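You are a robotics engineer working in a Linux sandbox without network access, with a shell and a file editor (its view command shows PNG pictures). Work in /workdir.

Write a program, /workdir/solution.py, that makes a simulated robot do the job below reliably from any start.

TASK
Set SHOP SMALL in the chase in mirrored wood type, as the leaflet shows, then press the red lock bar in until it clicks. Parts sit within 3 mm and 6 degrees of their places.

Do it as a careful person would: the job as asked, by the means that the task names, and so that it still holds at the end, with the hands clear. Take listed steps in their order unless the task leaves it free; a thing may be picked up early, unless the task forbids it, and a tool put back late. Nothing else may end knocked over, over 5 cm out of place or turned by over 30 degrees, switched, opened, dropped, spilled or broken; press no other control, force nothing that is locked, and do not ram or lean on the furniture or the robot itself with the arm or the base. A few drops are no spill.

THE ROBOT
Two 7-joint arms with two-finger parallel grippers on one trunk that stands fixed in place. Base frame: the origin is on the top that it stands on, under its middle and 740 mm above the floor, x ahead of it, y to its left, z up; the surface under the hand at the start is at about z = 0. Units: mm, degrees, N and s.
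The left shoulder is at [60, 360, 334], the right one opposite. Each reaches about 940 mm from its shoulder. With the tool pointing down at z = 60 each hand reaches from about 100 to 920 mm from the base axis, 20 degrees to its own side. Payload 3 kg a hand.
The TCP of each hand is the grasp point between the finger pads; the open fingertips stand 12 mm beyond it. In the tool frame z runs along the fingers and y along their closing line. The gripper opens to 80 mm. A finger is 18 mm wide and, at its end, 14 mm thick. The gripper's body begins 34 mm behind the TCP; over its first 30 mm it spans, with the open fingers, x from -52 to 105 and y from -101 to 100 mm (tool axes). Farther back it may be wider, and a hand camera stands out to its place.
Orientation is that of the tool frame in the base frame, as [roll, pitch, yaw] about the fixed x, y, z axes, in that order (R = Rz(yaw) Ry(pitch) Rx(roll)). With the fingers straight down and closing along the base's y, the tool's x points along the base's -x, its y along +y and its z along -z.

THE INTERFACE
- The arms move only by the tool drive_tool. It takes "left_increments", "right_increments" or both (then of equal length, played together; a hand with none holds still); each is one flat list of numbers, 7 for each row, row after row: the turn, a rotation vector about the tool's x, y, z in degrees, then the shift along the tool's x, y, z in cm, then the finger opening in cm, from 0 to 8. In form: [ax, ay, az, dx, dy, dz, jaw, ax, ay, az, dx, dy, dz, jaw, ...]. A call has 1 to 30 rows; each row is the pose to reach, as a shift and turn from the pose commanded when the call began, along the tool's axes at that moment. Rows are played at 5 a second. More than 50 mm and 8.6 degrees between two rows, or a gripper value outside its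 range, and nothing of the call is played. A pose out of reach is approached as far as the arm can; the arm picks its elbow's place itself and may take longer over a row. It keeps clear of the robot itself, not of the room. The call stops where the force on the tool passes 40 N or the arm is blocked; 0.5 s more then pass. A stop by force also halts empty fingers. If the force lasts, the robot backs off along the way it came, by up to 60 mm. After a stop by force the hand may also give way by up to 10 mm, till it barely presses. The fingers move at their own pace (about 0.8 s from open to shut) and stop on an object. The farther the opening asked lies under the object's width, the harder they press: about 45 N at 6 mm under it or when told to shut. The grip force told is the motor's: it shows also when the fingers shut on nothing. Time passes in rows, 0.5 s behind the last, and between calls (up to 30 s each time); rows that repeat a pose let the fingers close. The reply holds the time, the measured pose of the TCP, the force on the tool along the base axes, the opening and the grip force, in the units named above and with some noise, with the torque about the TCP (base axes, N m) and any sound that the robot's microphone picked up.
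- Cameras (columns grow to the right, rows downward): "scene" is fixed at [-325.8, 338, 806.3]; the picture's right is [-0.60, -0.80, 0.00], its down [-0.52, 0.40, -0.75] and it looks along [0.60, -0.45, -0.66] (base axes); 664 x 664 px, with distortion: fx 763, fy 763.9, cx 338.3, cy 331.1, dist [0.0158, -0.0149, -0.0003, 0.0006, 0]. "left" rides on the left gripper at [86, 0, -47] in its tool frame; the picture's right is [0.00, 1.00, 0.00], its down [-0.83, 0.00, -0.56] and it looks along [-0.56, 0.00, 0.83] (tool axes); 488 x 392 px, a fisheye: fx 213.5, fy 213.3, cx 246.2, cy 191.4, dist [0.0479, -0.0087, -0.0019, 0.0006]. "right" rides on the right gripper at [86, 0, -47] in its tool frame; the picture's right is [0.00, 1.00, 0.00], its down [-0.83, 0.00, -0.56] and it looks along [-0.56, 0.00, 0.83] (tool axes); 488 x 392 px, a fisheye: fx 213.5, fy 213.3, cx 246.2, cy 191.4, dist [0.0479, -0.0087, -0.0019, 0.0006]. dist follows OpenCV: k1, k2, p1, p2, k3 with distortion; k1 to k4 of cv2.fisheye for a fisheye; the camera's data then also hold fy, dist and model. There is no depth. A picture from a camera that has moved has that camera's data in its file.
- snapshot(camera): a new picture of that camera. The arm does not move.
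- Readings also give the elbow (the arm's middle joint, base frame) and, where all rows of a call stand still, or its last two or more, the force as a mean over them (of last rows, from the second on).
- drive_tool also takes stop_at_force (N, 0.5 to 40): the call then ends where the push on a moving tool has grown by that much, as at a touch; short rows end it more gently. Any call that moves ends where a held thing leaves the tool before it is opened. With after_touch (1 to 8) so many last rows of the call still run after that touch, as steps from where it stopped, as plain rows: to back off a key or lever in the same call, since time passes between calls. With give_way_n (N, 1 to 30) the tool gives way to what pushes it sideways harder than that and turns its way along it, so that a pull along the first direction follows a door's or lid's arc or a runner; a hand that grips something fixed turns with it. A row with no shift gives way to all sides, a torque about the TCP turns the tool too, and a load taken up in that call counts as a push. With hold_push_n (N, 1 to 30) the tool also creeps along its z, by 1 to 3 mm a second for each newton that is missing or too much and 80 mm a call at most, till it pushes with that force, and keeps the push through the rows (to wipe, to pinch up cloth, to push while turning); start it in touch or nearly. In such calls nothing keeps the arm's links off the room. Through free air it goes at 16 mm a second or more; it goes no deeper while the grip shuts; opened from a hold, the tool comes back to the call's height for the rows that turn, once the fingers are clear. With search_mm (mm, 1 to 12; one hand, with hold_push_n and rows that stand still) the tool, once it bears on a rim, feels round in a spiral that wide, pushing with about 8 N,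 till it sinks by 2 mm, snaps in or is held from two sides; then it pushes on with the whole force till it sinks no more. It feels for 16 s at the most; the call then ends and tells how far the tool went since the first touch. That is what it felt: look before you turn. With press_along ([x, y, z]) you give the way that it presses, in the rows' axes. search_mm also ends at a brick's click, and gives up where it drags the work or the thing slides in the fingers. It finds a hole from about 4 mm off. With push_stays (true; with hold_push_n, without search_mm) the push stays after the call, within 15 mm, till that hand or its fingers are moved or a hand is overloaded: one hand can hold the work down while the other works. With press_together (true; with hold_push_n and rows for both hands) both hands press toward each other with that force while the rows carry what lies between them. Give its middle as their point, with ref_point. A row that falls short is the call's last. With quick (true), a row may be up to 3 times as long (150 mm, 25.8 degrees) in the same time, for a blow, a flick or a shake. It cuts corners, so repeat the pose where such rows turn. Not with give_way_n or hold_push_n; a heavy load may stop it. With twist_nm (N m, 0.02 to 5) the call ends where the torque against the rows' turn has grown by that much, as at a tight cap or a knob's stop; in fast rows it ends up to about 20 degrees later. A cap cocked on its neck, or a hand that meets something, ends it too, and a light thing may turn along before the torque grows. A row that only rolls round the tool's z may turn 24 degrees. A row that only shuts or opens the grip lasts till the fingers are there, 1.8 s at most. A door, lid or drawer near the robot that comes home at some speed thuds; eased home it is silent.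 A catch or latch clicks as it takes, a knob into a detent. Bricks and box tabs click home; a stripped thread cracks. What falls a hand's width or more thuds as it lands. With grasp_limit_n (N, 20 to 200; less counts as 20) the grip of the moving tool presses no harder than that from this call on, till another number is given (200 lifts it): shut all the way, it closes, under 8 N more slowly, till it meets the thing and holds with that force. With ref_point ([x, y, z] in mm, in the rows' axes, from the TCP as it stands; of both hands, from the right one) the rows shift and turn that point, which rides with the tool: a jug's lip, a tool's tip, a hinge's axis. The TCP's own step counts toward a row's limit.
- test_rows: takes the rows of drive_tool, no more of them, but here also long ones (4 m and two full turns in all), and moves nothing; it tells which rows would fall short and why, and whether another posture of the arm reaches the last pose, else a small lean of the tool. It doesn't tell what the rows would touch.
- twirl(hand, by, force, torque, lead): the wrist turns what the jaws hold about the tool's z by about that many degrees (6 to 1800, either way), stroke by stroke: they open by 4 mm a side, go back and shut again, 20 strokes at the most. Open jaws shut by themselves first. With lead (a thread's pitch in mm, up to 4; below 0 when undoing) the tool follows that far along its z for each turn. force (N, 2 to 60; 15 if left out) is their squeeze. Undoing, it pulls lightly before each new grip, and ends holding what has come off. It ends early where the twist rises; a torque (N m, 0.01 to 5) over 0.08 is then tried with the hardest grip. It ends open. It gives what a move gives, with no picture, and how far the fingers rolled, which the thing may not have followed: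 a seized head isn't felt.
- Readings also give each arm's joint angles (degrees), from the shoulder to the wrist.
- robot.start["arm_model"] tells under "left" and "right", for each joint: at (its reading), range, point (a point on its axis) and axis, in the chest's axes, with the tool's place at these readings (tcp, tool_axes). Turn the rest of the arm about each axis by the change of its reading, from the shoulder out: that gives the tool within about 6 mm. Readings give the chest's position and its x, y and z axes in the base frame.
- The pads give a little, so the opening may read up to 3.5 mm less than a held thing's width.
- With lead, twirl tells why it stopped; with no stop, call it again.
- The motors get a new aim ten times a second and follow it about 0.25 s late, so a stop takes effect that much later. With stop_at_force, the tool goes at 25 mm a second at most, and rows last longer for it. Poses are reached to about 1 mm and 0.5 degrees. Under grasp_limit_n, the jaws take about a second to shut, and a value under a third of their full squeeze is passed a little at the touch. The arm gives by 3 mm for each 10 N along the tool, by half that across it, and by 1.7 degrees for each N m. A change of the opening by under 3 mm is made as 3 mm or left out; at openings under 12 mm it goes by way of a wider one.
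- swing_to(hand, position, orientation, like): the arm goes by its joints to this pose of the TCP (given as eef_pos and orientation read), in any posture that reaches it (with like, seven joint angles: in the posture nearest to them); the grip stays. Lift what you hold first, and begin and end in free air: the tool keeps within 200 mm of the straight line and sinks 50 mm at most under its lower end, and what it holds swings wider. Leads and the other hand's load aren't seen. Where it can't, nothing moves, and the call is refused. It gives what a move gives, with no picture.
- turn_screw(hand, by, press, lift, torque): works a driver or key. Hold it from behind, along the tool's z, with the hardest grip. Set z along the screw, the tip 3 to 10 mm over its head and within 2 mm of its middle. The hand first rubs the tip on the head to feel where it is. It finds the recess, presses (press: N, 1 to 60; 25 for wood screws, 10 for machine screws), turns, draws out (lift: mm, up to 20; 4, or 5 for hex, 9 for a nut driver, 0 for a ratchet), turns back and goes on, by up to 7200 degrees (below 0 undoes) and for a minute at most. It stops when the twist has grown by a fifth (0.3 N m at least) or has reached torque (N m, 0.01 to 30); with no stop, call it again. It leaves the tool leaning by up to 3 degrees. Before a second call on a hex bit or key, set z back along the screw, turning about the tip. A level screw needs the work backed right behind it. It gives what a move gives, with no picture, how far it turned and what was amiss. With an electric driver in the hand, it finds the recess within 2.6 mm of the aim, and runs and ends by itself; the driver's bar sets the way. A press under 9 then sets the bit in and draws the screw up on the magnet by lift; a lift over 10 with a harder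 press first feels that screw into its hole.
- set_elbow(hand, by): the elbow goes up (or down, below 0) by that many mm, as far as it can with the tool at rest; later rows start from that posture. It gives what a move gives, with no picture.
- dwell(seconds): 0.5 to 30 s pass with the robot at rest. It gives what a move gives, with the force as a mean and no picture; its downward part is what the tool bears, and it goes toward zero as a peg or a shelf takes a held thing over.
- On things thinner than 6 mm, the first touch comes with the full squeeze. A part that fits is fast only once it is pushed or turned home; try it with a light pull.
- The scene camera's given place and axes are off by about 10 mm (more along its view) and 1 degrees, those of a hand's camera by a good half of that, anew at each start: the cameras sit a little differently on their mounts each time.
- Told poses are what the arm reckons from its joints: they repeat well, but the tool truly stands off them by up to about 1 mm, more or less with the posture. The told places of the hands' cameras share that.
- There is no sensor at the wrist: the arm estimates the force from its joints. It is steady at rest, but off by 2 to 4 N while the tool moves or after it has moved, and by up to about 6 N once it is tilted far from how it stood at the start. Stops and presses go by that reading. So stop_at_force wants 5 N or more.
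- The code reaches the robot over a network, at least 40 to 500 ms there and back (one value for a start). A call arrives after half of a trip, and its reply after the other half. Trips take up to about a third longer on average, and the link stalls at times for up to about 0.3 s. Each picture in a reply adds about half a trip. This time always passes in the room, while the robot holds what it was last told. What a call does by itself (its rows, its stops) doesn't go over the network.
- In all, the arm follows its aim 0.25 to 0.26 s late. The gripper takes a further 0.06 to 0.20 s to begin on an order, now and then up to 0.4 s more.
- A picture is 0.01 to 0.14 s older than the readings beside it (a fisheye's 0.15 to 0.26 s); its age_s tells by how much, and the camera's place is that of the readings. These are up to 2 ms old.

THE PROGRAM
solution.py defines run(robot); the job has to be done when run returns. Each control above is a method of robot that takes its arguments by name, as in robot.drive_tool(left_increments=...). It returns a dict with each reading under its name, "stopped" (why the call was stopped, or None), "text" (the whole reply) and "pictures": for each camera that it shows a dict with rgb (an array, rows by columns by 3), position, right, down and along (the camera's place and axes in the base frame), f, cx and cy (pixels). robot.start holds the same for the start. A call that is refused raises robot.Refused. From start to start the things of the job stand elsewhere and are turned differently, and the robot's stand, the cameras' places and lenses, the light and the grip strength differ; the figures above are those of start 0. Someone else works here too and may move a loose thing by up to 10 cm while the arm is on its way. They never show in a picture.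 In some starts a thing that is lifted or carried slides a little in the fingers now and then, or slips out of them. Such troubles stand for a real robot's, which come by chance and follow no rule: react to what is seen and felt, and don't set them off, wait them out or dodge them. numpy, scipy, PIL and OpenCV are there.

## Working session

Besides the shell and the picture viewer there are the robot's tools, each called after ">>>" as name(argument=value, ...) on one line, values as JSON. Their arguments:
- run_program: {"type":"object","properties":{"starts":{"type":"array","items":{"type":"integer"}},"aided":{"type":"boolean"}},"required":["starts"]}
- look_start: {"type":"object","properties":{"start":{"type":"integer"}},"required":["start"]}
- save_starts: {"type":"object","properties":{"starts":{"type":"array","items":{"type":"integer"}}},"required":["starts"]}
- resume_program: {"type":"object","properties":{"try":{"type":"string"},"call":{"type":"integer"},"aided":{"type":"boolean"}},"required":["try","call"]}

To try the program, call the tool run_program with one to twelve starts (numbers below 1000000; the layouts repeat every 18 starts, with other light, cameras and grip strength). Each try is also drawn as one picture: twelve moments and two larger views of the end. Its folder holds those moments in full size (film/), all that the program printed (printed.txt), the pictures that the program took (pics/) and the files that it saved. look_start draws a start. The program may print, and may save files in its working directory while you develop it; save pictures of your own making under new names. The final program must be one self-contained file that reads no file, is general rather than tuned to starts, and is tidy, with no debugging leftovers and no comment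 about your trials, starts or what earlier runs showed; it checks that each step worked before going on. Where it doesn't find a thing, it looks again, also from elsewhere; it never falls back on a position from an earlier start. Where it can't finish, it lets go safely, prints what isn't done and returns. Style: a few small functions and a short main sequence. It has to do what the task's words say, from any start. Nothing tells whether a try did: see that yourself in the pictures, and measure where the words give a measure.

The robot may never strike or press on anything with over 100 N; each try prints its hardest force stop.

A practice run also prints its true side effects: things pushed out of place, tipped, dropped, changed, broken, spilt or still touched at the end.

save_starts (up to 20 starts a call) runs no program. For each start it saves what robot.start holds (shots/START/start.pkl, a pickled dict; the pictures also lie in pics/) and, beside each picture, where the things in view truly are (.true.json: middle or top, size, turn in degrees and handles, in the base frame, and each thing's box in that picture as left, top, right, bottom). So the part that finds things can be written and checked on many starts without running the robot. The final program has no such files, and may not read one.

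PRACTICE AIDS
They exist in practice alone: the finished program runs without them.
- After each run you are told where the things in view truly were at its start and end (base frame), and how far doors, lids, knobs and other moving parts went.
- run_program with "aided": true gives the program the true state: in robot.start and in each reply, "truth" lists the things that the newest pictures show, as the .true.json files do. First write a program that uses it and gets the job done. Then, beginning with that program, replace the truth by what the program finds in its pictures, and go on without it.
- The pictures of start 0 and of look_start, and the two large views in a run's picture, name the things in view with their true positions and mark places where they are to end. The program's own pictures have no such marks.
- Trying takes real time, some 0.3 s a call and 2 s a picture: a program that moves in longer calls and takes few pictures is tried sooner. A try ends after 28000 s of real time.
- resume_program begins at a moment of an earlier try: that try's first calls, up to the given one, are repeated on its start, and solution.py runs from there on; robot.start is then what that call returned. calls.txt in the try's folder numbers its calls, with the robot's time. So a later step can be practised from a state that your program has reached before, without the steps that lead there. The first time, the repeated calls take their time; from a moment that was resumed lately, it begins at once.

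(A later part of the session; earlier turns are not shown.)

```bash
cd /workdir/dev; wc -l p*.py; cat p1_geometry.py p3_arm.py
```

```text
  257 p1_geometry.py
  382 p2_vision.py
  209 p3_arm.py
  366 p4_job.py
  308 p5_main.py
 1522 total
"""Set SHOP SMALL in the chase in mirrored wood type and press the lock bar home.

The hand cameras find the chase, the leaflet and the parts by fitting their outlines.
Each part is gripped from above, measured against the chase while it hangs over it, lowered
with room to spare and slid home. A part that can't be gripped that way is first laid out anew.
Units are mm, degrees and N; poses are 4 x 4 matrices in the base frame.
"""
import itertools
from contextlib import suppress
from dataclasses import dataclass, replace
from functools import cache

import cv2
import numpy as np
from numpy.linalg import inv, norm
from scipy.fft import fft2, ifft2
from scipy.optimize import least_squares
from scipy.sparse.csgraph import dijkstra
from scipy.spatial.transform import Rotation


class Setback(Exception):
    """A step didn't work; looking and trying again may help."""


# ------------------------------------------------------------------ geometry

def pose(x=0, y=0, z=0, rx=0, ry=0, rz=0):
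    """A shift and a rotation vector as a matrix."""
    return frame((x, y, z), Rotation.from_rotvec([rx, ry, rz], degrees=True))


def frame(place, rotation):
    T = np.eye(4)
    T[:3, :3], T[:3, 3] = rotation.as_matrix(), place
    return T


def offset(T):
    """The shift and the rotation vector of a pose."""
    return np.r_[T[:3, 3], Rotation.from_matrix(T[:3, :3]).as_rotvec(degrees=True)]


def apart(A, B):
    """Distance and angle between two poses."""
    step = offset(inv(A) @ B)
    return norm(step[:3]), norm(step[3:])


def near(A, B, mm=15, degrees=10):
    shift, turn = apart(A, B)
    return shift < mm and turn < degrees


def heading(T):
    return np.degrees(np.arctan2(T[1, 0], T[0, 0]))


def carried(T, points):
    return points @ np.swapaxes(T[..., :3, :3], -1, -2) + T[..., None, :3, 3]


def unit(v):
    return v / (norm(v, axis=-1, keepdims=True) + 1e-9)


def box(low, high, within=np.eye(4)):
    return within @ pose(*np.add(low, high) / 2), np.subtract(high, low) / 2


def placed(T, boxes, margin=0):
    return [(T @ middle, half + margin) for middle, half in boxes]


def outline(boxes, spacing):
    """Points on the faces of boxes."""
    points = []
    for middle, half in boxes:
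        steps = [np.linspace(-1, 1, int(np.ceil(2 * h / spacing)) + 1) for h in half]
        grid = np.array(list(itertools.product(*steps)))
        points.append(carried(middle, grid[abs(grid).max(1) == 1] * half))
    return np.vstack(points)


def distance(points, boxes):
    """Signed distance from each point to the nearest box."""
    least = np.full(points.shape[:-1], np.inf)
    for middle, half in boxes:
        d = abs((points - middle[:3, 3]) @ middle[:3, :3]) - half
        least = np.minimum(least, norm(np.maximum(d, 0), axis=-1) + np.minimum(d.max(-1), 0))
    return least


def hidden(eye, points, boxes):
    """Whether a box stands between the eye and each point."""
    hit = np.zeros(points.shape[:-1], bool)
    for middle, half in boxes:
        start, ray = (eye - middle[:3, 3]) @ middle[:3, :3], (points - eye) @ middle[:3, :3] + 1e-9
        a, b = (-half - start) / ray, (half - start) / ray
        enter, leave = np.minimum(a, b).max(-1), np.maximum(a, b).min(-1)
        hit |= (enter < leave) & (leave > 0) & (enter < 0.99)
    return hit


# ------------------------------------------------------------------ the things of the job

# Colour weights that are high on a thing and low around it, in a picture where the bench is (1, 1, 1).
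DARK, PALE, RED, WHITE, WOOD = (-0.5, -0.5, 0), (0.3, 0.4, 0.3), (1, -1, 0), (0, 0, 0.6), (1, 0, -0.6)

SHOULDER = 19.7    # the height of a letter's wood, on which its black face stands

# The ways in which a part may lie: upright, on its sides, on its ends and upside down.
RESTS = [np.eye(4), pose(ry=90), pose(ry=-90), pose(rx=90), pose(rx=-90), pose(ry=180)]


def rectangle(x, y, middle=0):
    return [(-x, middle - y), (x, middle - y), (x, middle + y), (-x, middle + y)]


def rest_of(T):
    """The number of the rest that is nearest to a pose."""
    return int(np.argmax([rest[2, :3] @ T[2, :3] for rest in RESTS]))


def edges(colour, layers, spacing=2):
    """Samples along the edges of a solid that is given as (height, polygon) layers.

    A row holds a point, the normals of the two faces that meet there, and the colour weights.
    """
    rings = np.array([[(x, y, z) for x, y in polygon] for z, polygon in layers], float)
    ahead = np.roll(rings, -1, axis=1)
    sides = unit(np.cross((ahead - rings)[:-1], rings[1:] - rings[:-1]))
    cap = np.tile([0, 0, 1.0], (1, rings.shape[1], 1))
    faces = np.concatenate([-cap, sides, cap])
    lines = [(rings, ahead, faces[:-1], faces[1:]), (rings[:-1], rings[1:], np.roll(sides, 1, axis=1), sides)]
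    rows = []
    for group in lines:
        for a, b, one, other in zip(*(g.reshape(-1, 3) for g in group)):
            count = int(norm(b - a) / spacing)
            rows += [[*(a + (b - a) * (i + 1) / count), *one, *other, *colour] for i in range(count - 1)]
    return np.array(rows)


def top_face(model, up):
    """Those edge samples that lie round the faces that look up, made to count as seen from any side."""
    rows = np.vstack([model, model[:, np.r_[:3, 6:9, 3:6, 9:12]]])
    rows = rows[rows[:, 3:6] @ up > 0.7]
    rows[:, 6:9] = 0.01 * rows[:, 6:9] - rows[:, 3:6]
    return rows


def prism(polygon, bottom, top):
    return [(bottom, polygon), (top, polygon)]


def cloud(solids, spacing):
    """Points that fill solids; a polygon that lies inside another is a hole."""
    points = []
    for z in np.arange(0.5, max(s[-1][0] for s in solids), max(spacing, 1.5)):
        sheet = np.zeros((401, 401), np.uint8)
        polygons = [np.int32(np.array(s[-1][1]) / spacing * 16 + 3200) for s in solids if s[0][0] <= z <= s[-1][0]]
        cv2.fillPoly(sheet, polygons, 1, shift=4)
        y, x = np.nonzero(sheet)
        points.append(np.column_stack([(x - 200) * spacing, (y - 200) * spacing, np.full(len(x), z)]))
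    return np.vstack(points)


class Kind:
    """What a part looks like and how it is held. Its frame is at the middle of its foot, z up."""

    def __init__(self, colour, solids, boxes, either_way, grip, holds):
        self.colour, self.boxes, self.either_way = colour, boxes, either_way
        self.edges = np.vstack([edges(DARK if colour == 'black' else RED, s) for s in solids])
        self.cloud = cloud(solids, 1.0 if colour == 'black' else 1.5)
        self.skin = outline(boxes, 22)
        self.size = np.ptp(self.skin, axis=0)
        self.grip = grip      # TCP height and width, for setting it in the chase
        self.holds = holds    # point, closing axis and width, for laying it out anew

    def body(self, colour):
        """The edges of the wood under a letter's face."""
        return edges(colour, prism(rectangle(*self.size[:2] / 2), 0, SHOULDER), 1.5)

    def resting(self, turn):
        """Its pose on the bench at the origin, turned in this way."""
        skin = carried(turn, self.skin)
        return pose(*-(skin.min(0) + skin.max(0))[:2] / 2, -skin[:, 2].min()) @ turn

    def next_rests(self, rest):
        """The rests that are a quarter turn about a closing line nearer to upright than this one."""
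        direct = [i for i, R in enumerate(RESTS) for _, axis, _ in self.holds
                  if abs(np.cross(R[2, :3], (0, 0, 1))[axis]) > 0.5]
        return [] if rest == 0 else [0] if rest in direct else sorted(set(direct))


def type_holds(width, height):
    """The holds of a piece as long as the type: across each of its axes, at its middle or near an end."""
    return [((x, 0, height / 2), 1, 42) for x in (0, 2 - width / 2, width / 2 - 2)] + \
           [((0, y, height / 2), axis, size) for axis, size in ((0, width), (2, height - 1)) for y in (0, -16, 16)]


def letter(width, either_way, *strokes):
    return Kind('black', [prism(s, SHOULDER, 23) for s in strokes], [box((-width / 2, -21, 0), (width / 2, 21, 23))],
                either_way, (23.5, 42), type_holds(width, 23))


def spacer(x, y, grip, holds):
    return Kind('brown', [prism(rectangle(x, y), 0, 17)], [box((-x, -y, 0), (x, y, 18))], True, grip, holds)


def twice(half):
    """A polygon from its half, by a half turn."""
    return half + [(-x, -y) for x, y in half]


def mirrored(half):
    """A polygon from its right half."""
    return half + [(-x, y) for x, y in reversed(half) if x]


KINDS = {
    'S': letter(24, True, twice([(-5, -19), (5, -19), (10.5, -13.5), (10.5, -7.5), (4.5, -7.5), (4.5, -13),
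                                 (-4.5, -13), (-4.5, -3), (5, -3), (10.5, 2.5), (10.5, 13.5)])),
    'H': letter(28, True, twice([(-12.5, -19), (-6.5, -19), (-6.5, -3), (6.5, -3), (6.5, -19), (12.5, -19)])),
    'O': letter(26, True, twice([(-6, -19), (6, -19), (11.5, -13.5), (11.5, 13.5)]), rectangle(5.5, 13)[::-1]),
    'P': letter(22, False, [(3.5, -19), (9.5, -19), (9.5, 19), (-4, 19), (-9.5, 13.5), (-9.5, 1), (-4, -4.5),
                            (3.5, -4.5)], rectangle(3.5, 5.75, 7.25)[::-1]),
    'M': letter(35, False, mirrored([(0, -9.5), (10, 7), (10, -19), (16, -19), (16, 19), (9.5, 19), (0, 3)])),
    'A': letter(31, False, mirrored([(5, -9), (7.8, -19), (14, -19), (4.8, 19)]), [(-3, -3), (0, 9), (3, -3)]),
    'L': letter(20, False, [(-8.5, -19), (8.5, -19), (8.5, 19), (2.5, 19), (2.5, -13), (-8.5, -13)]),
    'block': spacer(15, 21, (23.5, 42), type_holds(30, 18)),
    'strip': spacer(65, 5, (19, 10), [((x, 0, 9), 1, 10) for x in (0, -50, 50)] +
                    [((x, 0, 9), 2, 18) for x in (0, -50, 50)]),
    'bar': Kind('red', [[(0.2, rectangle(63, 6.7)), (6, rectangle(65.2, 9.7)), (14.7, rectangle(65.2, 9.7))],
                        prism(rectangle(24.5, 5.4), 14.7, 35.7)],
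                [box((-63, -8, 0), (63, 8, 7)), box((-65, -10, 7), (65, 10, 15)), box((-25, -6, 15), (25, 6, 36))],
                True, (37.5, 12), [((0, 0, 28), 0, 50), ((-48, 0, 7.5), 2, 15), ((48, 0, 7.5), 2, 15)]),
}

# The chase's frame is on the bench under the middle of its opening, y away from the lock bar.
BED, RIM, HALF_WIDTH, HALF_DEPTH = 6.0, 16.0, 65.6, 57.6
OUTSIDE, OPENING, LABEL = rectangle(83.6, 75.6), rectangle(HALF_WIDTH, HALF_DEPTH), rectangle(45.1, 6.7, -66.5)
CHASE_EDGES = np.vstack([edges(DARK, prism(OUTSIDE, BED, RIM), 6), edges(DARK, prism(OPENING[::-1], BED, RIM), 6),
                         edges(RED, prism(LABEL, RIM, RIM + 0.1), 4),
                         edges(RED, prism(rectangle(59.9, 3.7, -47.2), BED, BED + 0.1), 4)])
CHASE_CLOUD = cloud([prism(p, RIM - 4, RIM) for p in (OUTSIDE, OPENING, LABEL)], 3.0)
CHASE_WALLS = [box((-84, y, 0), (84, y + 18.4, RIM)) for y in (-76, HALF_DEPTH)] + \
              [box((x, -76, 0), (x + 18.4, 76, RIM)) for x in (-84, HALF_WIDTH)]
CHASE_PLATE = [box((-100, -93, 0), (100, 93, BED)), box((-120, -12, 0), (120, 12, BED))]

# The leaflet's frame is under the middle of its lower edge, y away from the reader.
SHEET = pose(rx=63)
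LEAFLET_EDGES = edges(WHITE, prism(rectangle(210, 148.5, 148.5), -0.1, 0), 12)
LEAFLET_BOXES = [box((-210, 0, -6), (210, 297, 0), SHEET), box((-210, 0, 0), (210, 193, 4)),
                 box((-160, 100, 0), (160, 193, 200))]


# ------------------------------------------------------------------ the arms

DOWN = pose(ry=180)
LIFT = 40    # how far a hand hovers above where it grips or lets go
PARK = np.array([-45.0, -35, 0, 125, 0, 90, -45])    # joint angles with the hand up and out to the side
TUCKED = (-65, 0, 165, 0, 80)    # the middle joints' angles with the hand drawn in, to pass the camera mast
PALM = [box((-24, -101, -100), (24, 101, -34)), box((-52, -45, -85), (-24, 45, -42)),
        box((24, -18, -85), (105, 18, -55)), box((66, -18, -55), (92, 18, -34))]
PALM_POINTS = outline(placed(np.eye(4), PALM, 3), 35)
GUARDED = outline(placed(np.eye(4), PALM[::2], 4) + PALM[1:2], 30)    # the robot keeps these 105 mm from its posts
BASE = [box((-155, -95, 0), (72, 95, 20)), box((-135, -70, 0), (62, 70, 140)), box((-58, -58, 0), (58, 58, 390))]
MAST = [box((-48, -48, 0), (48, 48, 100)), box((-112, -30, 95), (78, 30, 128)),
        box((-25, -25, 0), (25, 25, 900), pose(z=110, ry=-18))]


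def fingers(opening):
    """Tips and shanks, in the tool frame."""
    inner = opening / 2
    finger = [box((-9, inner, -9), (9, inner + 14.5, 12)), box((-11, inner, -36), (11, inner + 26, -9))]
    return finger + placed(pose(rz=180), finger)


@cache
def hand_points(opening):
    return np.vstack([PALM_POINTS, outline(fingers(opening)[::2], 9.5), outline(fingers(opening)[1::2], 30)])


def raised(T, by=LIFT):
    return pose(z=by) @ T


def between(start, goal):
    """Postures on a straight line of the joints."""
    return np.linspace(start, goal, int(abs(goal - start).max() / 3) + 3)


class Arm:
    def __init__(self, robot, side):
        self.robot, self.side, self.out = robot, side, 1 if side == 'left' else -1
        model, chest = robot.start['arm_model'][side], robot.start['chest position']
        self.zero, self.axes = np.array(model['at']), unit(np.array(model['axis']))
        self.pivots = np.add(model['point'], chest)
        self.low, self.high = (np.array(model['range']) + (4, -4)).T
        self.zero_tool = frame(np.add(model['tcp'], chest), Rotation.from_matrix(np.transpose(model['tool_axes'])))
        self.shoulder = self.pivots[0]
        self.base = placed(pose(*self.shoulder[:2]), BASE)
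        self.posts = [box((x, y, 0), (x, y, 90)) for x, y, _ in (self.shoulder, self.shoulder * (1, -1, 1))]
        self.mount = np.eye(4)    # how the camera truly sits, against its told place
        self.jaw, self.parked, self.clicked = 80, False, False
        self.note(robot.start)

    def note(self, reply):
        self.tool = frame(reply[f'{self.side}_eef_pos'],
                          Rotation.from_euler('xyz', reply[f'{self.side}_orientation'], degrees=True))
        self.joints = np.array(reply[f'{self.side}_joint angles'])
        self.width = reply[f'{self.side}_grip_width']
        self.clicked |= any(sound in str(reply.get('heard')) for sound in ('snap', 'click'))
        return reply

    def drive(self, poses=(), jaw=None, step=25, rest=0, **options):
        """Go in straight lines through poses, at most step mm a row, and rest there for some rows."""
        self.jaw = self.jaw if jaw is None else jaw
        path = [self.tool]
        for target in poses:
            start, way = path[-1], offset(inv(path[-1]) @ target)
            count = int(max(norm(way[:3]) / step, norm(way[3:]) / min(step, 8))) + 1
            path += [start @ pose(*way * (i + 1) / count) for i in range(count)]
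        path = path[1:] + path[-1:] * rest
        for first in range(0, len(path), 30):
            rows = [offset(inv(self.tool) @ T) for T in path[first:first + 30]]
            flat = [float(v) for row in rows for v in (*row[3:], *row[:3] / 10, self.jaw / 10)]
            reply = self.note(self.robot.drive_tool(**{f'{self.side}_increments': flat}, **options))
            if reply['stopped']:
                return reply
        if apart(self.tool, path[-1])[0] > 8:
            raise Setback(f"the {self.side} hand fell short")
        return reply

    def swing(self, joints, stride):
        """Go to a posture on a straight line of the joints, in legs so short that the arm keeps to it."""
        self.parked = False
        count = int(abs((joints - self.joints) * (1, 1, 1, 1, 1, 1, 0.4)).max() / stride) + 1
        for stop in np.linspace(self.joints, joints, count + 1)[1:]:
            way = self.chain(np.linspace(self.joints, stop, 8))[0][1:]
            turn = Rotation.from_matrix(way[-1, :3, :3]).as_euler('xyz', degrees=True)
            try:
                reply = self.note(self.robot.swing_to(hand=self.side, position=way[-1, :3, 3].tolist(),
                                                      orientation=turn.tolist(), like=stop.tolist()))
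            except self.robot.Refused:
                reply = self.drive(way)
            if reply['stopped'] or not near(self.tool, way[-1], 5):
                raise Setback(f"the {self.side} arm didn't arrive: {reply['stopped']}")

    def chain(self, joints):
        """For postures: the tool's poses, and the points and axes of the joints."""
        T, pivots, axes = np.eye(4)[None].repeat(len(joints), 0), [], []
        for angles, pivot, axis in zip((joints - self.zero).T, self.pivots, self.axes):
            pivots.append(T[:, :3, :3] @ pivot + T[:, :3, 3])
            axes.append(T[:, :3, :3] @ axis)
            link = np.eye(4)[None].repeat(len(joints), 0)
            link[:, :3, :3] = Rotation.from_rotvec(np.outer(angles, axis), degrees=True).as_matrix()
            link[:, :3, 3] = pivot - link[:, :3, :3] @ pivot
            T = T @ link
        return T @ self.zero_tool, np.stack(pivots, 1), np.stack(axes, 1)

    def solve(self, targets, joints, rounds=25):
        """Postures for tool poses, each from a first guess, and whether they reach."""
        step = np.zeros_like(joints)
        for _ in range(rounds):
            tools, pivots, axes = self.chain(joints)
            turn = Rotation.from_matrix(targets[:, :3, :3] @ tools[:, :3, :3].swapaxes(1, 2)).as_rotvec()
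            error = np.hstack([targets[:, :3, 3] - tools[:, :3, 3], 200 * turn])
            stuck = ((joints <= self.low) & (step <= 0)) | ((joints >= self.high) & (step >= 0))
            ease = np.where(stuck, 0.02, (1, 1, 0.4, 1, 1, 1, 1))
            J = np.concatenate([np.cross(axes, tools[:, None, :3, 3] - pivots), 200 * axes], 2) * ease[..., None]
            damped = J.swapaxes(1, 2) @ J + 30 * np.eye(6)
            step = np.degrees(J @ np.linalg.solve(damped, error[..., None]))[..., 0] * ease
            joints = np.clip(joints + step / np.maximum(1, abs(step).max(1, keepdims=True) / 25), self.low, self.high)
        return joints, norm(error, axis=1) < 0.5

    def links(self, joints):
        """For postures: the tool's poses, and balls that cover the arm from the upper arm on, with their radii."""
        tools, pivots, axes = self.chain(joints)
        elbow, wrist, flange, back = pivots[:, 3], pivots[:, 4], pivots[:, 6], -tools[:, :3, 2]
        balls = [0.4 * pivots[:, 0] + 0.6 * elbow, elbow, (2 * elbow + wrist) / 3, (elbow + 2 * wrist) / 3,
                 wrist + 55 * axes[:, 5], wrist - 55 * axes[:, 5], flange + 107 * back, flange + 30 * back]
        return tools, np.stack(balls, 1), np.array([80, 100, 70, 75, 62, 62, 58, 58])

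    def boxes(self, joints):
        """The room that this arm takes up in a posture."""
        tools, balls, radii = self.links(joints[None])
        shoulder = box((-58, -130, -75), (58, 130, 60), pose(*self.shoulder, rz=-self.out * joints[0]))
        return [*self.base, shoulder, *placed(tools[0], PALM + fingers(80)),
                *[box(ball - 0.9 * r, ball + 0.9 * r) for ball, r in zip(balls[0], radii)]]

    def room(self, tools, points, obstacles):
        """For tool poses: the least gap between points that ride with the tool and obstacles, or the arms' bases."""
        return np.minimum(distance(carried(tools, points), [*obstacles, *placed(np.eye(4), self.base, 8)]).min(1),
                          distance(carried(tools, GUARDED), self.posts).min(1) - 105)

    def clearance(self, joints, points, tall, low=()):
        """For postures: the least gap to tall and low obstacles. The points ride with the tool."""
        tools, balls, radii = self.links(joints)
        return np.min([self.room(tools, points, [*tall, *low]),
                       (distance(balls, [*tall, *low[:1]]) - radii).min(1),
                       (distance(balls[:, 4:], self.base) - radii[4:]).min(1)], axis=0)

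    def postures(self, targets, tall, lift=LIFT):
        """For tool poses: the easiest posture a lift above each, to reach it from, and its cost (inf if none)."""
        shapes = np.array([(*shape, roll) for roll in (-135, 45) for shape in
                           [(0, 20, 0, 130, 0, 30), (-30, 15, 10, 163, -115, 0), (30, 15, -10, 163, 115, 0)]], float)
        targets = np.repeat(targets, len(shapes), axis=0)
        guesses = np.resize(shapes, (len(targets), 7))
        reach = targets[:, :2, 3] - self.shoulder[:2]
        guesses[:, 0] -= self.out * np.degrees(np.arctan2(reach[:, 1], reach[:, 0]))
        lower, reached = self.solve(targets, guesses)
        upper, hovers = self.solve(raised(targets, lift), lower, 8)
        good = reached & hovers & (abs(upper - lower).max(1) < 30) & (abs(lower[:, 2]) < 80) & (lower[:, 3] > 35)
        cost = np.where(good, 0, np.inf)
        for joints in (lower[good], upper[good]) if good.any() else ():
            gap = self.clearance(joints, PALM_POINTS, tall)
            slack = np.minimum(joints - self.low, self.high - joints)
            cost[good] += (np.where(gap > 0, np.exp(-abs(gap) / 8), np.inf) + np.exp(-slack / 5).sum(1)
                           + (joints[:, 2] / 70) ** 2 + (joints[:, 4] / 120) ** 2 + np.exp((35 - joints[:, 3]) / 12))
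        best = cost.reshape(-1, len(shapes)).argmin(1) + np.arange(0, len(cost), len(shapes))
        return upper[best], cost[best]

    def height(self, joints):
        return self.chain(joints)[0][:, 2, 3]

    def detour(self, start, goal, clearance):
        """The postures to swing through on a short and low way to a goal posture; None if none is clear."""
        allowed = min(2, *clearance(np.array([start, goal])) - 1)
        asides = [(0, 0, z) for z in (10, 25, 60, 140, 280)] + [(-170, 0, 60)] + \
                 [T[:3, 0] * reach + (0, 0, 35) for reach, step in ((60, 90), (113, 45)) for T in headings(step)]
        guesses = np.repeat(np.linspace(start, goal, 5), len(asides), axis=0)
        targets = self.chain(guesses)[0]
        targets[:, 2, 3] = np.repeat(np.linspace(*targets[[0, -1], 2, 3], 5), len(asides))
        targets[:, :3, 3] += np.tile(asides, (5, 1))
        stops = self.solve(targets, guesses, 15)[0]
        stops = np.vstack([start, goal, stops[clearance(stops) > 2]])
        costs, tried = norm(stops[:, None] - stops, axis=2) + 15 + 0.3 * self.height(stops), set()
        while len(tried) < 400:
            before, path = dijkstra(costs, indices=0, return_predecessors=True)[1], [1]
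            if before[1] < 0:
                break
            while path[0]:
                path.insert(0, before[path[0]])
            legs = set(zip(path, path[1:]))
            if legs <= tried:
                return list(stops[path[1:]])
            for a, b in legs - tried:
                steps = between(stops[a], stops[b])
                heights = self.height(steps)
                costs[a, b] += heights.max() - heights[[0, -1]].max()
                costs[a, b] *= clearance(steps).min() >= allowed
            tried |= legs
        return None

    def route(self, start, goal, points, tall, low):
        """The postures to swing through on a clear way, if need be with the hand drawn in."""
        for stops in ([start, goal], [start, *[np.r_[end[0], TUCKED, end[6]] for end in (start, goal)], goal]):
            ways = [self.detour(a, b, lambda joints: self.clearance(joints, points, tall, low))
                    for a, b in zip(stops, stops[1:])]
            if None not in ways:
                return sum(ways, [])
        raise Setback(f'the {self.side} arm finds no clear way')
```

```bash
cd /workdir/dev; cat p4_job.py
```

```text
# ------------------------------------------------------------------ what is where

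def slab(height):
    return box((-2000, -2000, -500), (2000, 2000, height))


def hand_at(x, y, z, heading):
    """A tool pose with the fingers down and the camera looking along a heading."""
    return pose(x, y, z, rz=heading) @ DOWN


# Hand poses from which the left camera looks over the bench; the right one's are their mirror images.
OVERVIEW = [(420, 250, 310, 0), (400, 220, 310, 180)]
SEARCH = [(450, 480, 200, 0), (380, 480, 200, 180), (330, 60, 200, 0), (300, 60, 220, 180), (400, 250, 200, 90),
          (400, 250, 200, -90), (160, 160, 290, 180), (-20, 90, 320, 180), (640, 330, 320, -90), (640, 330, 320, 90)]


class Bench:
    """The robot at its bench, and what it knows of the things there."""

    def __init__(self, robot):
        self.robot = robot
        self.arms = [Arm(robot, 'left'), Arm(robot, 'right')]
        self.chase = self.leaflet = None
        self.loose, self.set = [], []
        self.missed = {}    # where parts were last before they went missing
        self.laid = []      # the names of the parts that were laid out anew
        self.failed = []    # arms and tool poses with which a grip went wrong

    @property
    def clicked(self):
        return any(arm.clicked for arm in self.arms)

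    def other(self, arm):
        return self.arms[1 - self.arms.index(arm)]

    def tall(self, arm, parked=True):
        """What an arm has to keep clear of, with the other arm parked or as it stands."""
        other = self.other(arm)
        leaflet = [slab(275)] if self.leaflet is None else placed(self.leaflet, LEAFLET_BOXES, 8)
        return leaflet + placed(np.eye(4), MAST + other.boxes(PARK if parked else other.joints), 6)

    def low(self, but=None):
        """The bench, the chase and the parts, which the fingers have to keep clear of."""
        parts = [b for part in self.loose + self.set if part is not but for b in part.boxes(1.5)]
        return [slab(1.5)] + placed(self.chase, CHASE_WALLS + CHASE_PLATE, 1) + parts

    def way(self, arm, start, goal, points, parked, but=None):
        """The postures to swing through, above all parts. The points ride with the tool."""
        floor = np.clip(arm.height(np.array([start, goal])).min() - 50, 32, 70)
        standing = [b for p in self.loose + self.set if p is not but and p.middle[2] > 17 for b in p.boxes(3)]
        return arm.route(start, goal, points, self.tall(arm, parked), [slab(floor), *standing])

    def travel(self, arm, joints, load=None):
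        """Swing an arm to a posture, with the other arm out of its way."""
        other = self.other(arm)
        if not other.parked and joints is not PARK:
            self.travel(other, PARK)
        for stop in self.way(arm, arm.joints, joints, hand_points(round(arm.width)) if load is None else load, False):
            arm.swing(stop, 50 if load is None else 25)
        arm.parked = joints is PARK

    def hover(self, arm, tool):
        joints, cost = arm.postures(tool[None], self.tall(arm), 0)
        if np.isinf(cost[0]):
            raise Setback(f"the {arm.side} hand can't get there")
        self.travel(arm, joints[0])

    def snap(self, arm, jaw=None):
        arm.drive(jaw=jaw, rest=2 if jaw in (None, arm.jaw) else 5)
        other = self.other(arm)
        picture = self.robot.snapshot(camera=arm.side)['pictures'][arm.side]
        return View(picture, arm, MAST + arm.base + other.boxes(other.joints))

    def views(self, arm, tools):
        """Pictures from those of some tool poses that the arm can get to."""
        for tool in tools:
            try:
                self.hover(arm, tool)
            except Setback:
                continue
            yield self.snap(arm, 80)

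    def sweep(self, spots):
        for arm in self.arms:
            yield from self.views(arm, [hand_at(x, arm.out * y, z, arm.out * turn) for x, y, z, turn in spots])

    def blinds(self):
        return placed(self.leaflet, LEAFLET_BOXES, 6) + placed(self.chase, [box((-85, -77, 0), (85, 77, RIM + 1))]) + \
            [b for part in self.set for b in part.boxes(1)]

    def notice(self, view):
        """Bring the list of loose parts up to date with a view."""
        found, kept = find_parts(view, self.blinds()), []
        for old in self.loose:
            again = refit(old, view, placed(self.leaflet, LEAFLET_BOXES, 6))
            twins = [part for part in found if distance(part.middle[None], old.boxes(6)) < 0]
            found = [part for part in found if part not in twins]
            best = min(twins + [again] * bool(again.support > 0.5), key=lambda part: part.doubt, default=None)
            if old.doubt and best and best.doubt < max(old.doubt, 350):
                kept.append(best)
            elif not old.doubt or best or again.doubt - 400 * (1 - again.support) > 400:
                kept.append(old)
            else:
                self.missed[old.name] = old.middle
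        self.loose = kept + found

    def survey(self):
        """Find the chase, the leaflet and the parts, and measure against the chase how the cameras sit."""
        for arm in self.arms:
            arm.drive([raised(arm.tool, max(0, 320 - arm.tool[2, 3]))], 80)
        views, further = list(self.sweep(OVERVIEW)), self.sweep([(x, y, 320, turn) for x, y, _, turn in SEARCH])
        self.chase, self.leaflet = find_chase(views), find_leaflet(views)
        while self.chase is None or self.leaflet is None:
            views.append(next(further, None))
            if views[-1] is None:
                raise Setback("the chase or the leaflet can't be found")
            self.chase, self.leaflet = find_chase(views), find_leaflet(views)
        for arm in self.arms[::-1]:
            close = list(itertools.islice(self.views(arm, self.chase @ headings(90) @ hand_at(-15, 0, 120, 0)), 3))
            views += close
            self.chase = calibrate(arm, [(view, *fit_chase(view, self.chase)) for view in close], self.chase)
            fits = [(view, *fit(CHASE_EDGES, [view], self.chase, (5, 5, 5, 1, 1, 2), (5, 4, 3, 2, 2)))
                    for view in views if view.arm is arm]
            self.chase = calibrate(arm, fits, self.chase)
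        self.leaflet = fit_leaflet(views, self.leaflet)[0]
        for view in views:
            self.notice(view)

    def views_round(self, place):
        """Pictures of a place from as many sides as an arm can get to, each from as near as it can."""
        for turn in (0, 90, 180, 270, 45, 135, 225, 315):
            tools = [pose(*place[:2], rz=turn) @ hand_at(-back, 0, z, 0)
                     for back, z in ((0, 120), (60, 170), (140, 270))]
            arms = sorted(self.arms, key=lambda arm: arm.parked)
            yield from itertools.islice((view for arm in arms for view in self.views(arm, tools)), 1)

    def search(self, name, place):
        """Look from all sides for a part near a place, however it lies; return it (None if not there) and the views."""
        views, self.missed[name] = list(itertools.islice(self.views_round(place), 4)), place
        blinds = placed(self.leaflet, LEAFLET_BOXES, 6) + placed(self.chase, CHASE_WALLS)
        part = find_lost(name, views, place, self.loose + self.set, blinds) if len(views) > 1 else None
        self.loose += [part] if part else []
        for view in views:
            self.notice(view)
        if part:
            propped = distance(carried(part.flat, part.kind.skin), self.low(but=part)[1:] + blinds).min() < 4
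            if near(part.flat, part.pose, *((3, 4) if propped else (6, 15))):
                part.pose, part.doubt = part.flat, 300 * (rest_of(part.pose) == 0)
        return part, views

    def looks(self, name):
        """Ever wider looks for a part: where it went missing, over the whole bench, and closely place by place."""
        last = self.missed.get(name, self.chase[:3, 3])
        if name in self.missed:
            part, _ = self.search(name, last)
            if part and norm((part.middle - last)[:2]) < 5:
                part.doubt = 0    # it was there all along
            yield
        for view in self.sweep(OVERVIEW + SEARCH):
            yield self.notice(view)
        places = [np.array((x, y)) for x in (100, 310, 520) for y in range(-525, 526, 210)]
        for place in sorted(places, key=lambda place: norm(place - last[:2])):
            yield self.search(name, place)

    def find(self, name):
        """A loose part of this name; the one nearest to the chase goes first."""
        for _ in itertools.chain([None], self.looks(name)):
            parts = [part for part in self.loose if part.name == name]
            if parts:
                return min(parts, key=lambda part: norm(part.middle - self.chase[:3, 3]))
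        raise Setback(f"the {name} can't be found")


# ------------------------------------------------------------------ choosing a grip

SPARE = 12    # how much wider than a part the fingers come down


@dataclass(eq=False)
class Grip:
    pose: np.ndarray       # of the tool in the part's frame, once the jaws are shut
    width: float
    cost: float = 0
    let_go: np.ndarray = None    # how it leaves the part on the bench, at the origin
    twist: float = 0       # the jaws may come down turned or shifted, and draw the part in as they shut
    shift: float = 0

    @property
    def opening(self):
        return round(self.width + SPARE + 2 * abs(self.shift) + abs(self.twist) / 2)

    def tool(self, T):
        """The tool's pose at a part in this pose, before the jaws shut."""
        tool = T @ self.pose
        return pose(*tool[:3, 3], rz=self.twist) @ pose(*-tool[:3, 3]) @ tool @ pose(y=self.shift)

    def load(self, kind):
        """Points on the hand and on the part that it holds, in the tool frame."""
        return np.vstack([hand_points(self.width), carried(inv(self.pose), kind.skin)])


@dataclass
class Move:
    """A way to carry a part, with the arm's postures above both ends."""
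    arm: Arm
    grip: Grip
    start: np.ndarray
    cost: float
    goal: np.ndarray = None
    end: np.ndarray = None
    sets: bool = False    # into the chase, rather than on to the bench


def setting_grips(kind):
    height, width = kind.grip
    return [Grip(pose(z=height, rz=turn) @ DOWN, width) for turn in (0, 180)]


@cache
def all_grips(kind):
    """Grips from all sides and at several depths, with enough of the pads on the part."""
    onto = [pose(rz=90), np.eye(4), pose(rx=90)]
    pad = np.array([(x, 0, z) for x in range(-8, 9, 2) for z in range(-8, 12, 2)])
    grips = [Grip(pose(*point) @ onto[axis] @ pose(ry=lean) @ pose(z=back, rz=turn) @ DOWN, width,
                  back / 10 + 0.6 * any(point[:2]))
             for point, axis, width in kind.holds for lean in np.arange(0, 360, 7.5) for turn in (0, 180)
             for back in (0, 4, 7, 10, 14, 18)]
    return [g for g in grips if distance(carried(g.pose, hand_points(g.width + 3)), kind.boxes).min() > 0.5
            and (distance(carried(g.pose, pad), kind.boxes) < 0).mean() > 0.15]


def strain(grip, T):
    """The cost of the hand's lean at a part that lies on the bench in this pose; inf if the hand can't be there."""
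    tool = T @ grip.pose
    free = tool[2, 2] < -0.49 and abs(tool[2, 1]) < 0.2 and carried(tool, hand_points(grip.opening))[:, 2].min() > 1.5
    return (np.degrees(np.arccos(min(1, -tool[2, 2]))) / 35) ** 2 if free else np.inf


@cache
def laying_grips(kind, before, after):
    """Grips that take a part from one rest to another, the easiest first.

    As the hand can't lean far, a rolled part may be let go a little tipped, so that it settles by itself.
    """
    lying, flat, rated = kind.resting(RESTS[before]), kind.resting(RESTS[after]), []
    skin = carried(flat, kind.skin)
    for grip in [g for g in all_grips(kind) if strain(g, lying) < np.inf]:
        axis = (flat @ grip.pose)[:3, 1]
        foot = abs(skin[skin[:, 2] < 0.5] @ np.cross(axis, (0, 0, 1))).max()
        safe = 0.65 * np.degrees(np.arctan2(foot, skin[:, 2].max() / 2)) * (before != after)
        ends = [kind.resting(pose(0, 0, 0, *axis * tip) @ flat) for tip in (0, -12, 12, -22, 22) if abs(tip) <= safe]
        options = [replace(grip, let_go=T, cost=grip.cost + (carried(T, kind.skin)[:, 2].max() - skin[:, 2].max()) / 12)
                   for T in ends]
        rated.append(min(((g.cost + strain(g, lying) + strain(g, g.let_go), g) for g in options), key=lambda r: r[0]))
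    return [grip for rating, grip in sorted(rated, key=lambda r: r[0]) if rating < np.inf]


def sweeping(grips):
    """Grips for a part in a tight spot."""
    for grip, twist, shift in itertools.product(grips, (-30, -15, 0, 15, 30), (-24, -12, 0, 12, 24)):
        grip = replace(grip, cost=grip.cost + abs(twist) / 15 + abs(shift) / 12, twist=twist, shift=shift)
        if grip.opening <= 80:
            yield grip


def approaches(bench, arm, part, tools, grips):
    """For grips at tool poses: the postures above them and their costs (inf where the hand has no room)."""
    joints, costs, tall = np.zeros((len(tools), 7)), np.full(len(tools), np.inf), bench.tall(arm)
    obstacles = [b for b in tall + bench.low(but=part) if distance(tools[:, :3, 3], [b]).min(initial=np.inf) < 170]
    lean = np.degrees(np.arccos(np.clip(-tools[:, 2, 2], -1, 1)))
    openings, ease = np.array([g.opening for g in grips]), (lean / 35) ** 2 + [g.cost for g in grips]
    for opening in set(openings):
        mine = (lean < 61) & (abs(tools[:, 2, 1]) < 0.5) & (openings == opening)
        gap = arm.room(tools[mine], hand_points(opening), obstacles)
        costs[mine] = np.where(gap > 0, np.exp(-abs(gap) / 2) + ease[mine], np.inf)
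    costs[np.argsort(costs)[400:]] = np.inf
    free = np.isfinite(costs)
    if free.any():
        joints[free], effort = arm.postures(tools[free], tall)
        costs[free] += effort
    return joints, costs


def pickups(bench, part, grips):
    """The ways to take a part up with these grips, the easiest first."""
    moves, tools = [], np.array([g.tool(part.pose) for g in grips]).reshape(-1, 4, 4)
    for arm in bench.arms:
        for grip, tool, start, cost in zip(grips, tools, *approaches(bench, arm, part, tools, grips)):
            failures = np.isfinite(cost) and sum(arm is a and near(T, tool) for a, T in bench.failed)
            if np.isfinite(cost) and failures < 2:
                there = near(arm.tool, raised(tool))
                moves.append(Move(arm, grip, start, cost + 0.4 * arm.parked + 4 * failures - 2 * there))
    return sorted(moves, key=lambda move: move.cost)


def endings(bench, arm, kind, grip, goal):
    """For the poses that a part may have at its goal: the cost with this grip, the pose and the posture."""
    goals = np.array([goal, goal @ pose(rz=180)] if kind.either_way else [goal])
    ends, costs = arm.postures(goals @ grip.pose, bench.tall(arm), LIFT - BED)
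    return zip(costs, goals, ends)


def easiest(bench, part, moves):
    """The best of some moves; None if there is none. A high way costs more, as a part that slips out bounces far."""
    rated = []
    for move in sorted(moves, key=lambda move: move.cost)[:12]:
        if all(move.cost < other.cost - 0.3 for other in rated):
            with suppress(Setback):
                stops = bench.way(move.arm, move.start, move.end, move.grip.load(part.kind), True, part)
                top = max(move.arm.height(between(a, b)).max() for a, b in zip([move.start, *stops], stops))
                rated.append(replace(move, cost=move.cost + max(0, top - 110) / 40))
    return min(rated, key=lambda move: move.cost, default=None)


def plan_setting(bench, part, goal):
    """The easiest move that takes an upright part straight to its goal in the chase; None if there is none."""
    moves = [replace(move, goal=T, end=end, sets=True, cost=move.cost + cost + abs(end - move.start).max() / 400)
             for move in pickups(bench, part, setting_grips(part.kind))
             for cost, T, end in endings(bench, move.arm, part.kind, move.grip, goal)
             if np.isfinite(cost) and part.pose[2, 2] > 0.996]
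    return easiest(bench, part, moves)


def free_spots(bench, part, count):
    """Places near the chase with room for a part and the fingers, the roomiest first."""
    spots = carried(bench.chase, np.array([(x, y, 3.0) for x in range(-360, 361, 30) for y in range(-210, 31, 30)]))
    tall = placed(bench.leaflet, LEAFLET_BOXES) + MAST + [b for arm in bench.arms for b in arm.base]
    room = np.minimum(distance(spots, bench.low(but=part)[1:]) - part.kind.size.max() / 2, distance(spots, tall) - 110)
    chosen = []
    for i in np.argsort(-room):
        if room[i] > 12 and len(chosen) < count and all(norm(spots[i] - spot) > 80 for spot in chosen):
            chosen.append(spots[i])
    return [pose(x, y) for x, y, _ in chosen]


def plan_laying(bench, part, goal, count=6):
    """A move that lays a part out on the bench: a roll nearer to upright if that is easy, else in a handier place."""
    kind, rest, moves = part.kind, rest_of(part.pose), []
    rolls = min(2, len(kind.next_rests(rest)))
    spots = np.array([spot @ headings(45) for spot in free_spots(bench, part, count)]).reshape(-1, 4, 4)

    def reach(arm, grip, T):
        return approaches(bench, arm, part, spots @ T @ grip.pose, [Grip(grip.pose, grip.width)] * len(spots))

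    @cache
    def onward(after):
        """For each spot: the cost of the move that has to follow."""
        grips = [g for last in kind.next_rests(after) for g in laying_grips(kind, after, last)[:4]]
        return np.min([reach(arm, grip, kind.resting(RESTS[after]))[1]
                       + (0 if after else np.log1p(min(e[0] for e in endings(bench, arm, kind, grip, goal))))
                       for arm in bench.arms for grip in grips or setting_grips(kind)], axis=0)

    aims = [(after, laying_grips(kind, rest, after)) for after in [*kind.next_rests(rest), rest]]
    for after, grips in aims + [(rest, sweeping(aims[-1][1]))]:
        extra = (4 + 2 * bench.laid.count(part.name)) * rolls * (after == rest)
        for move in pickups(bench, part, list(grips))[:8]:
            ends, costs = reach(move.arm, move.grip, move.grip.let_go)
            moves += [replace(move, goal=spot @ move.grip.let_go, end=end,
                              cost=move.cost + cost + extra + abs(end - move.start).max() / 200)
                      for spot, end, cost in zip(spots, ends, costs + onward(after)) if np.isfinite(cost)]
        if any(move.cost < 5.5 + 2.5 * rolls + extra for move in moves):
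            break
    return easiest(bench, part, moves)
```

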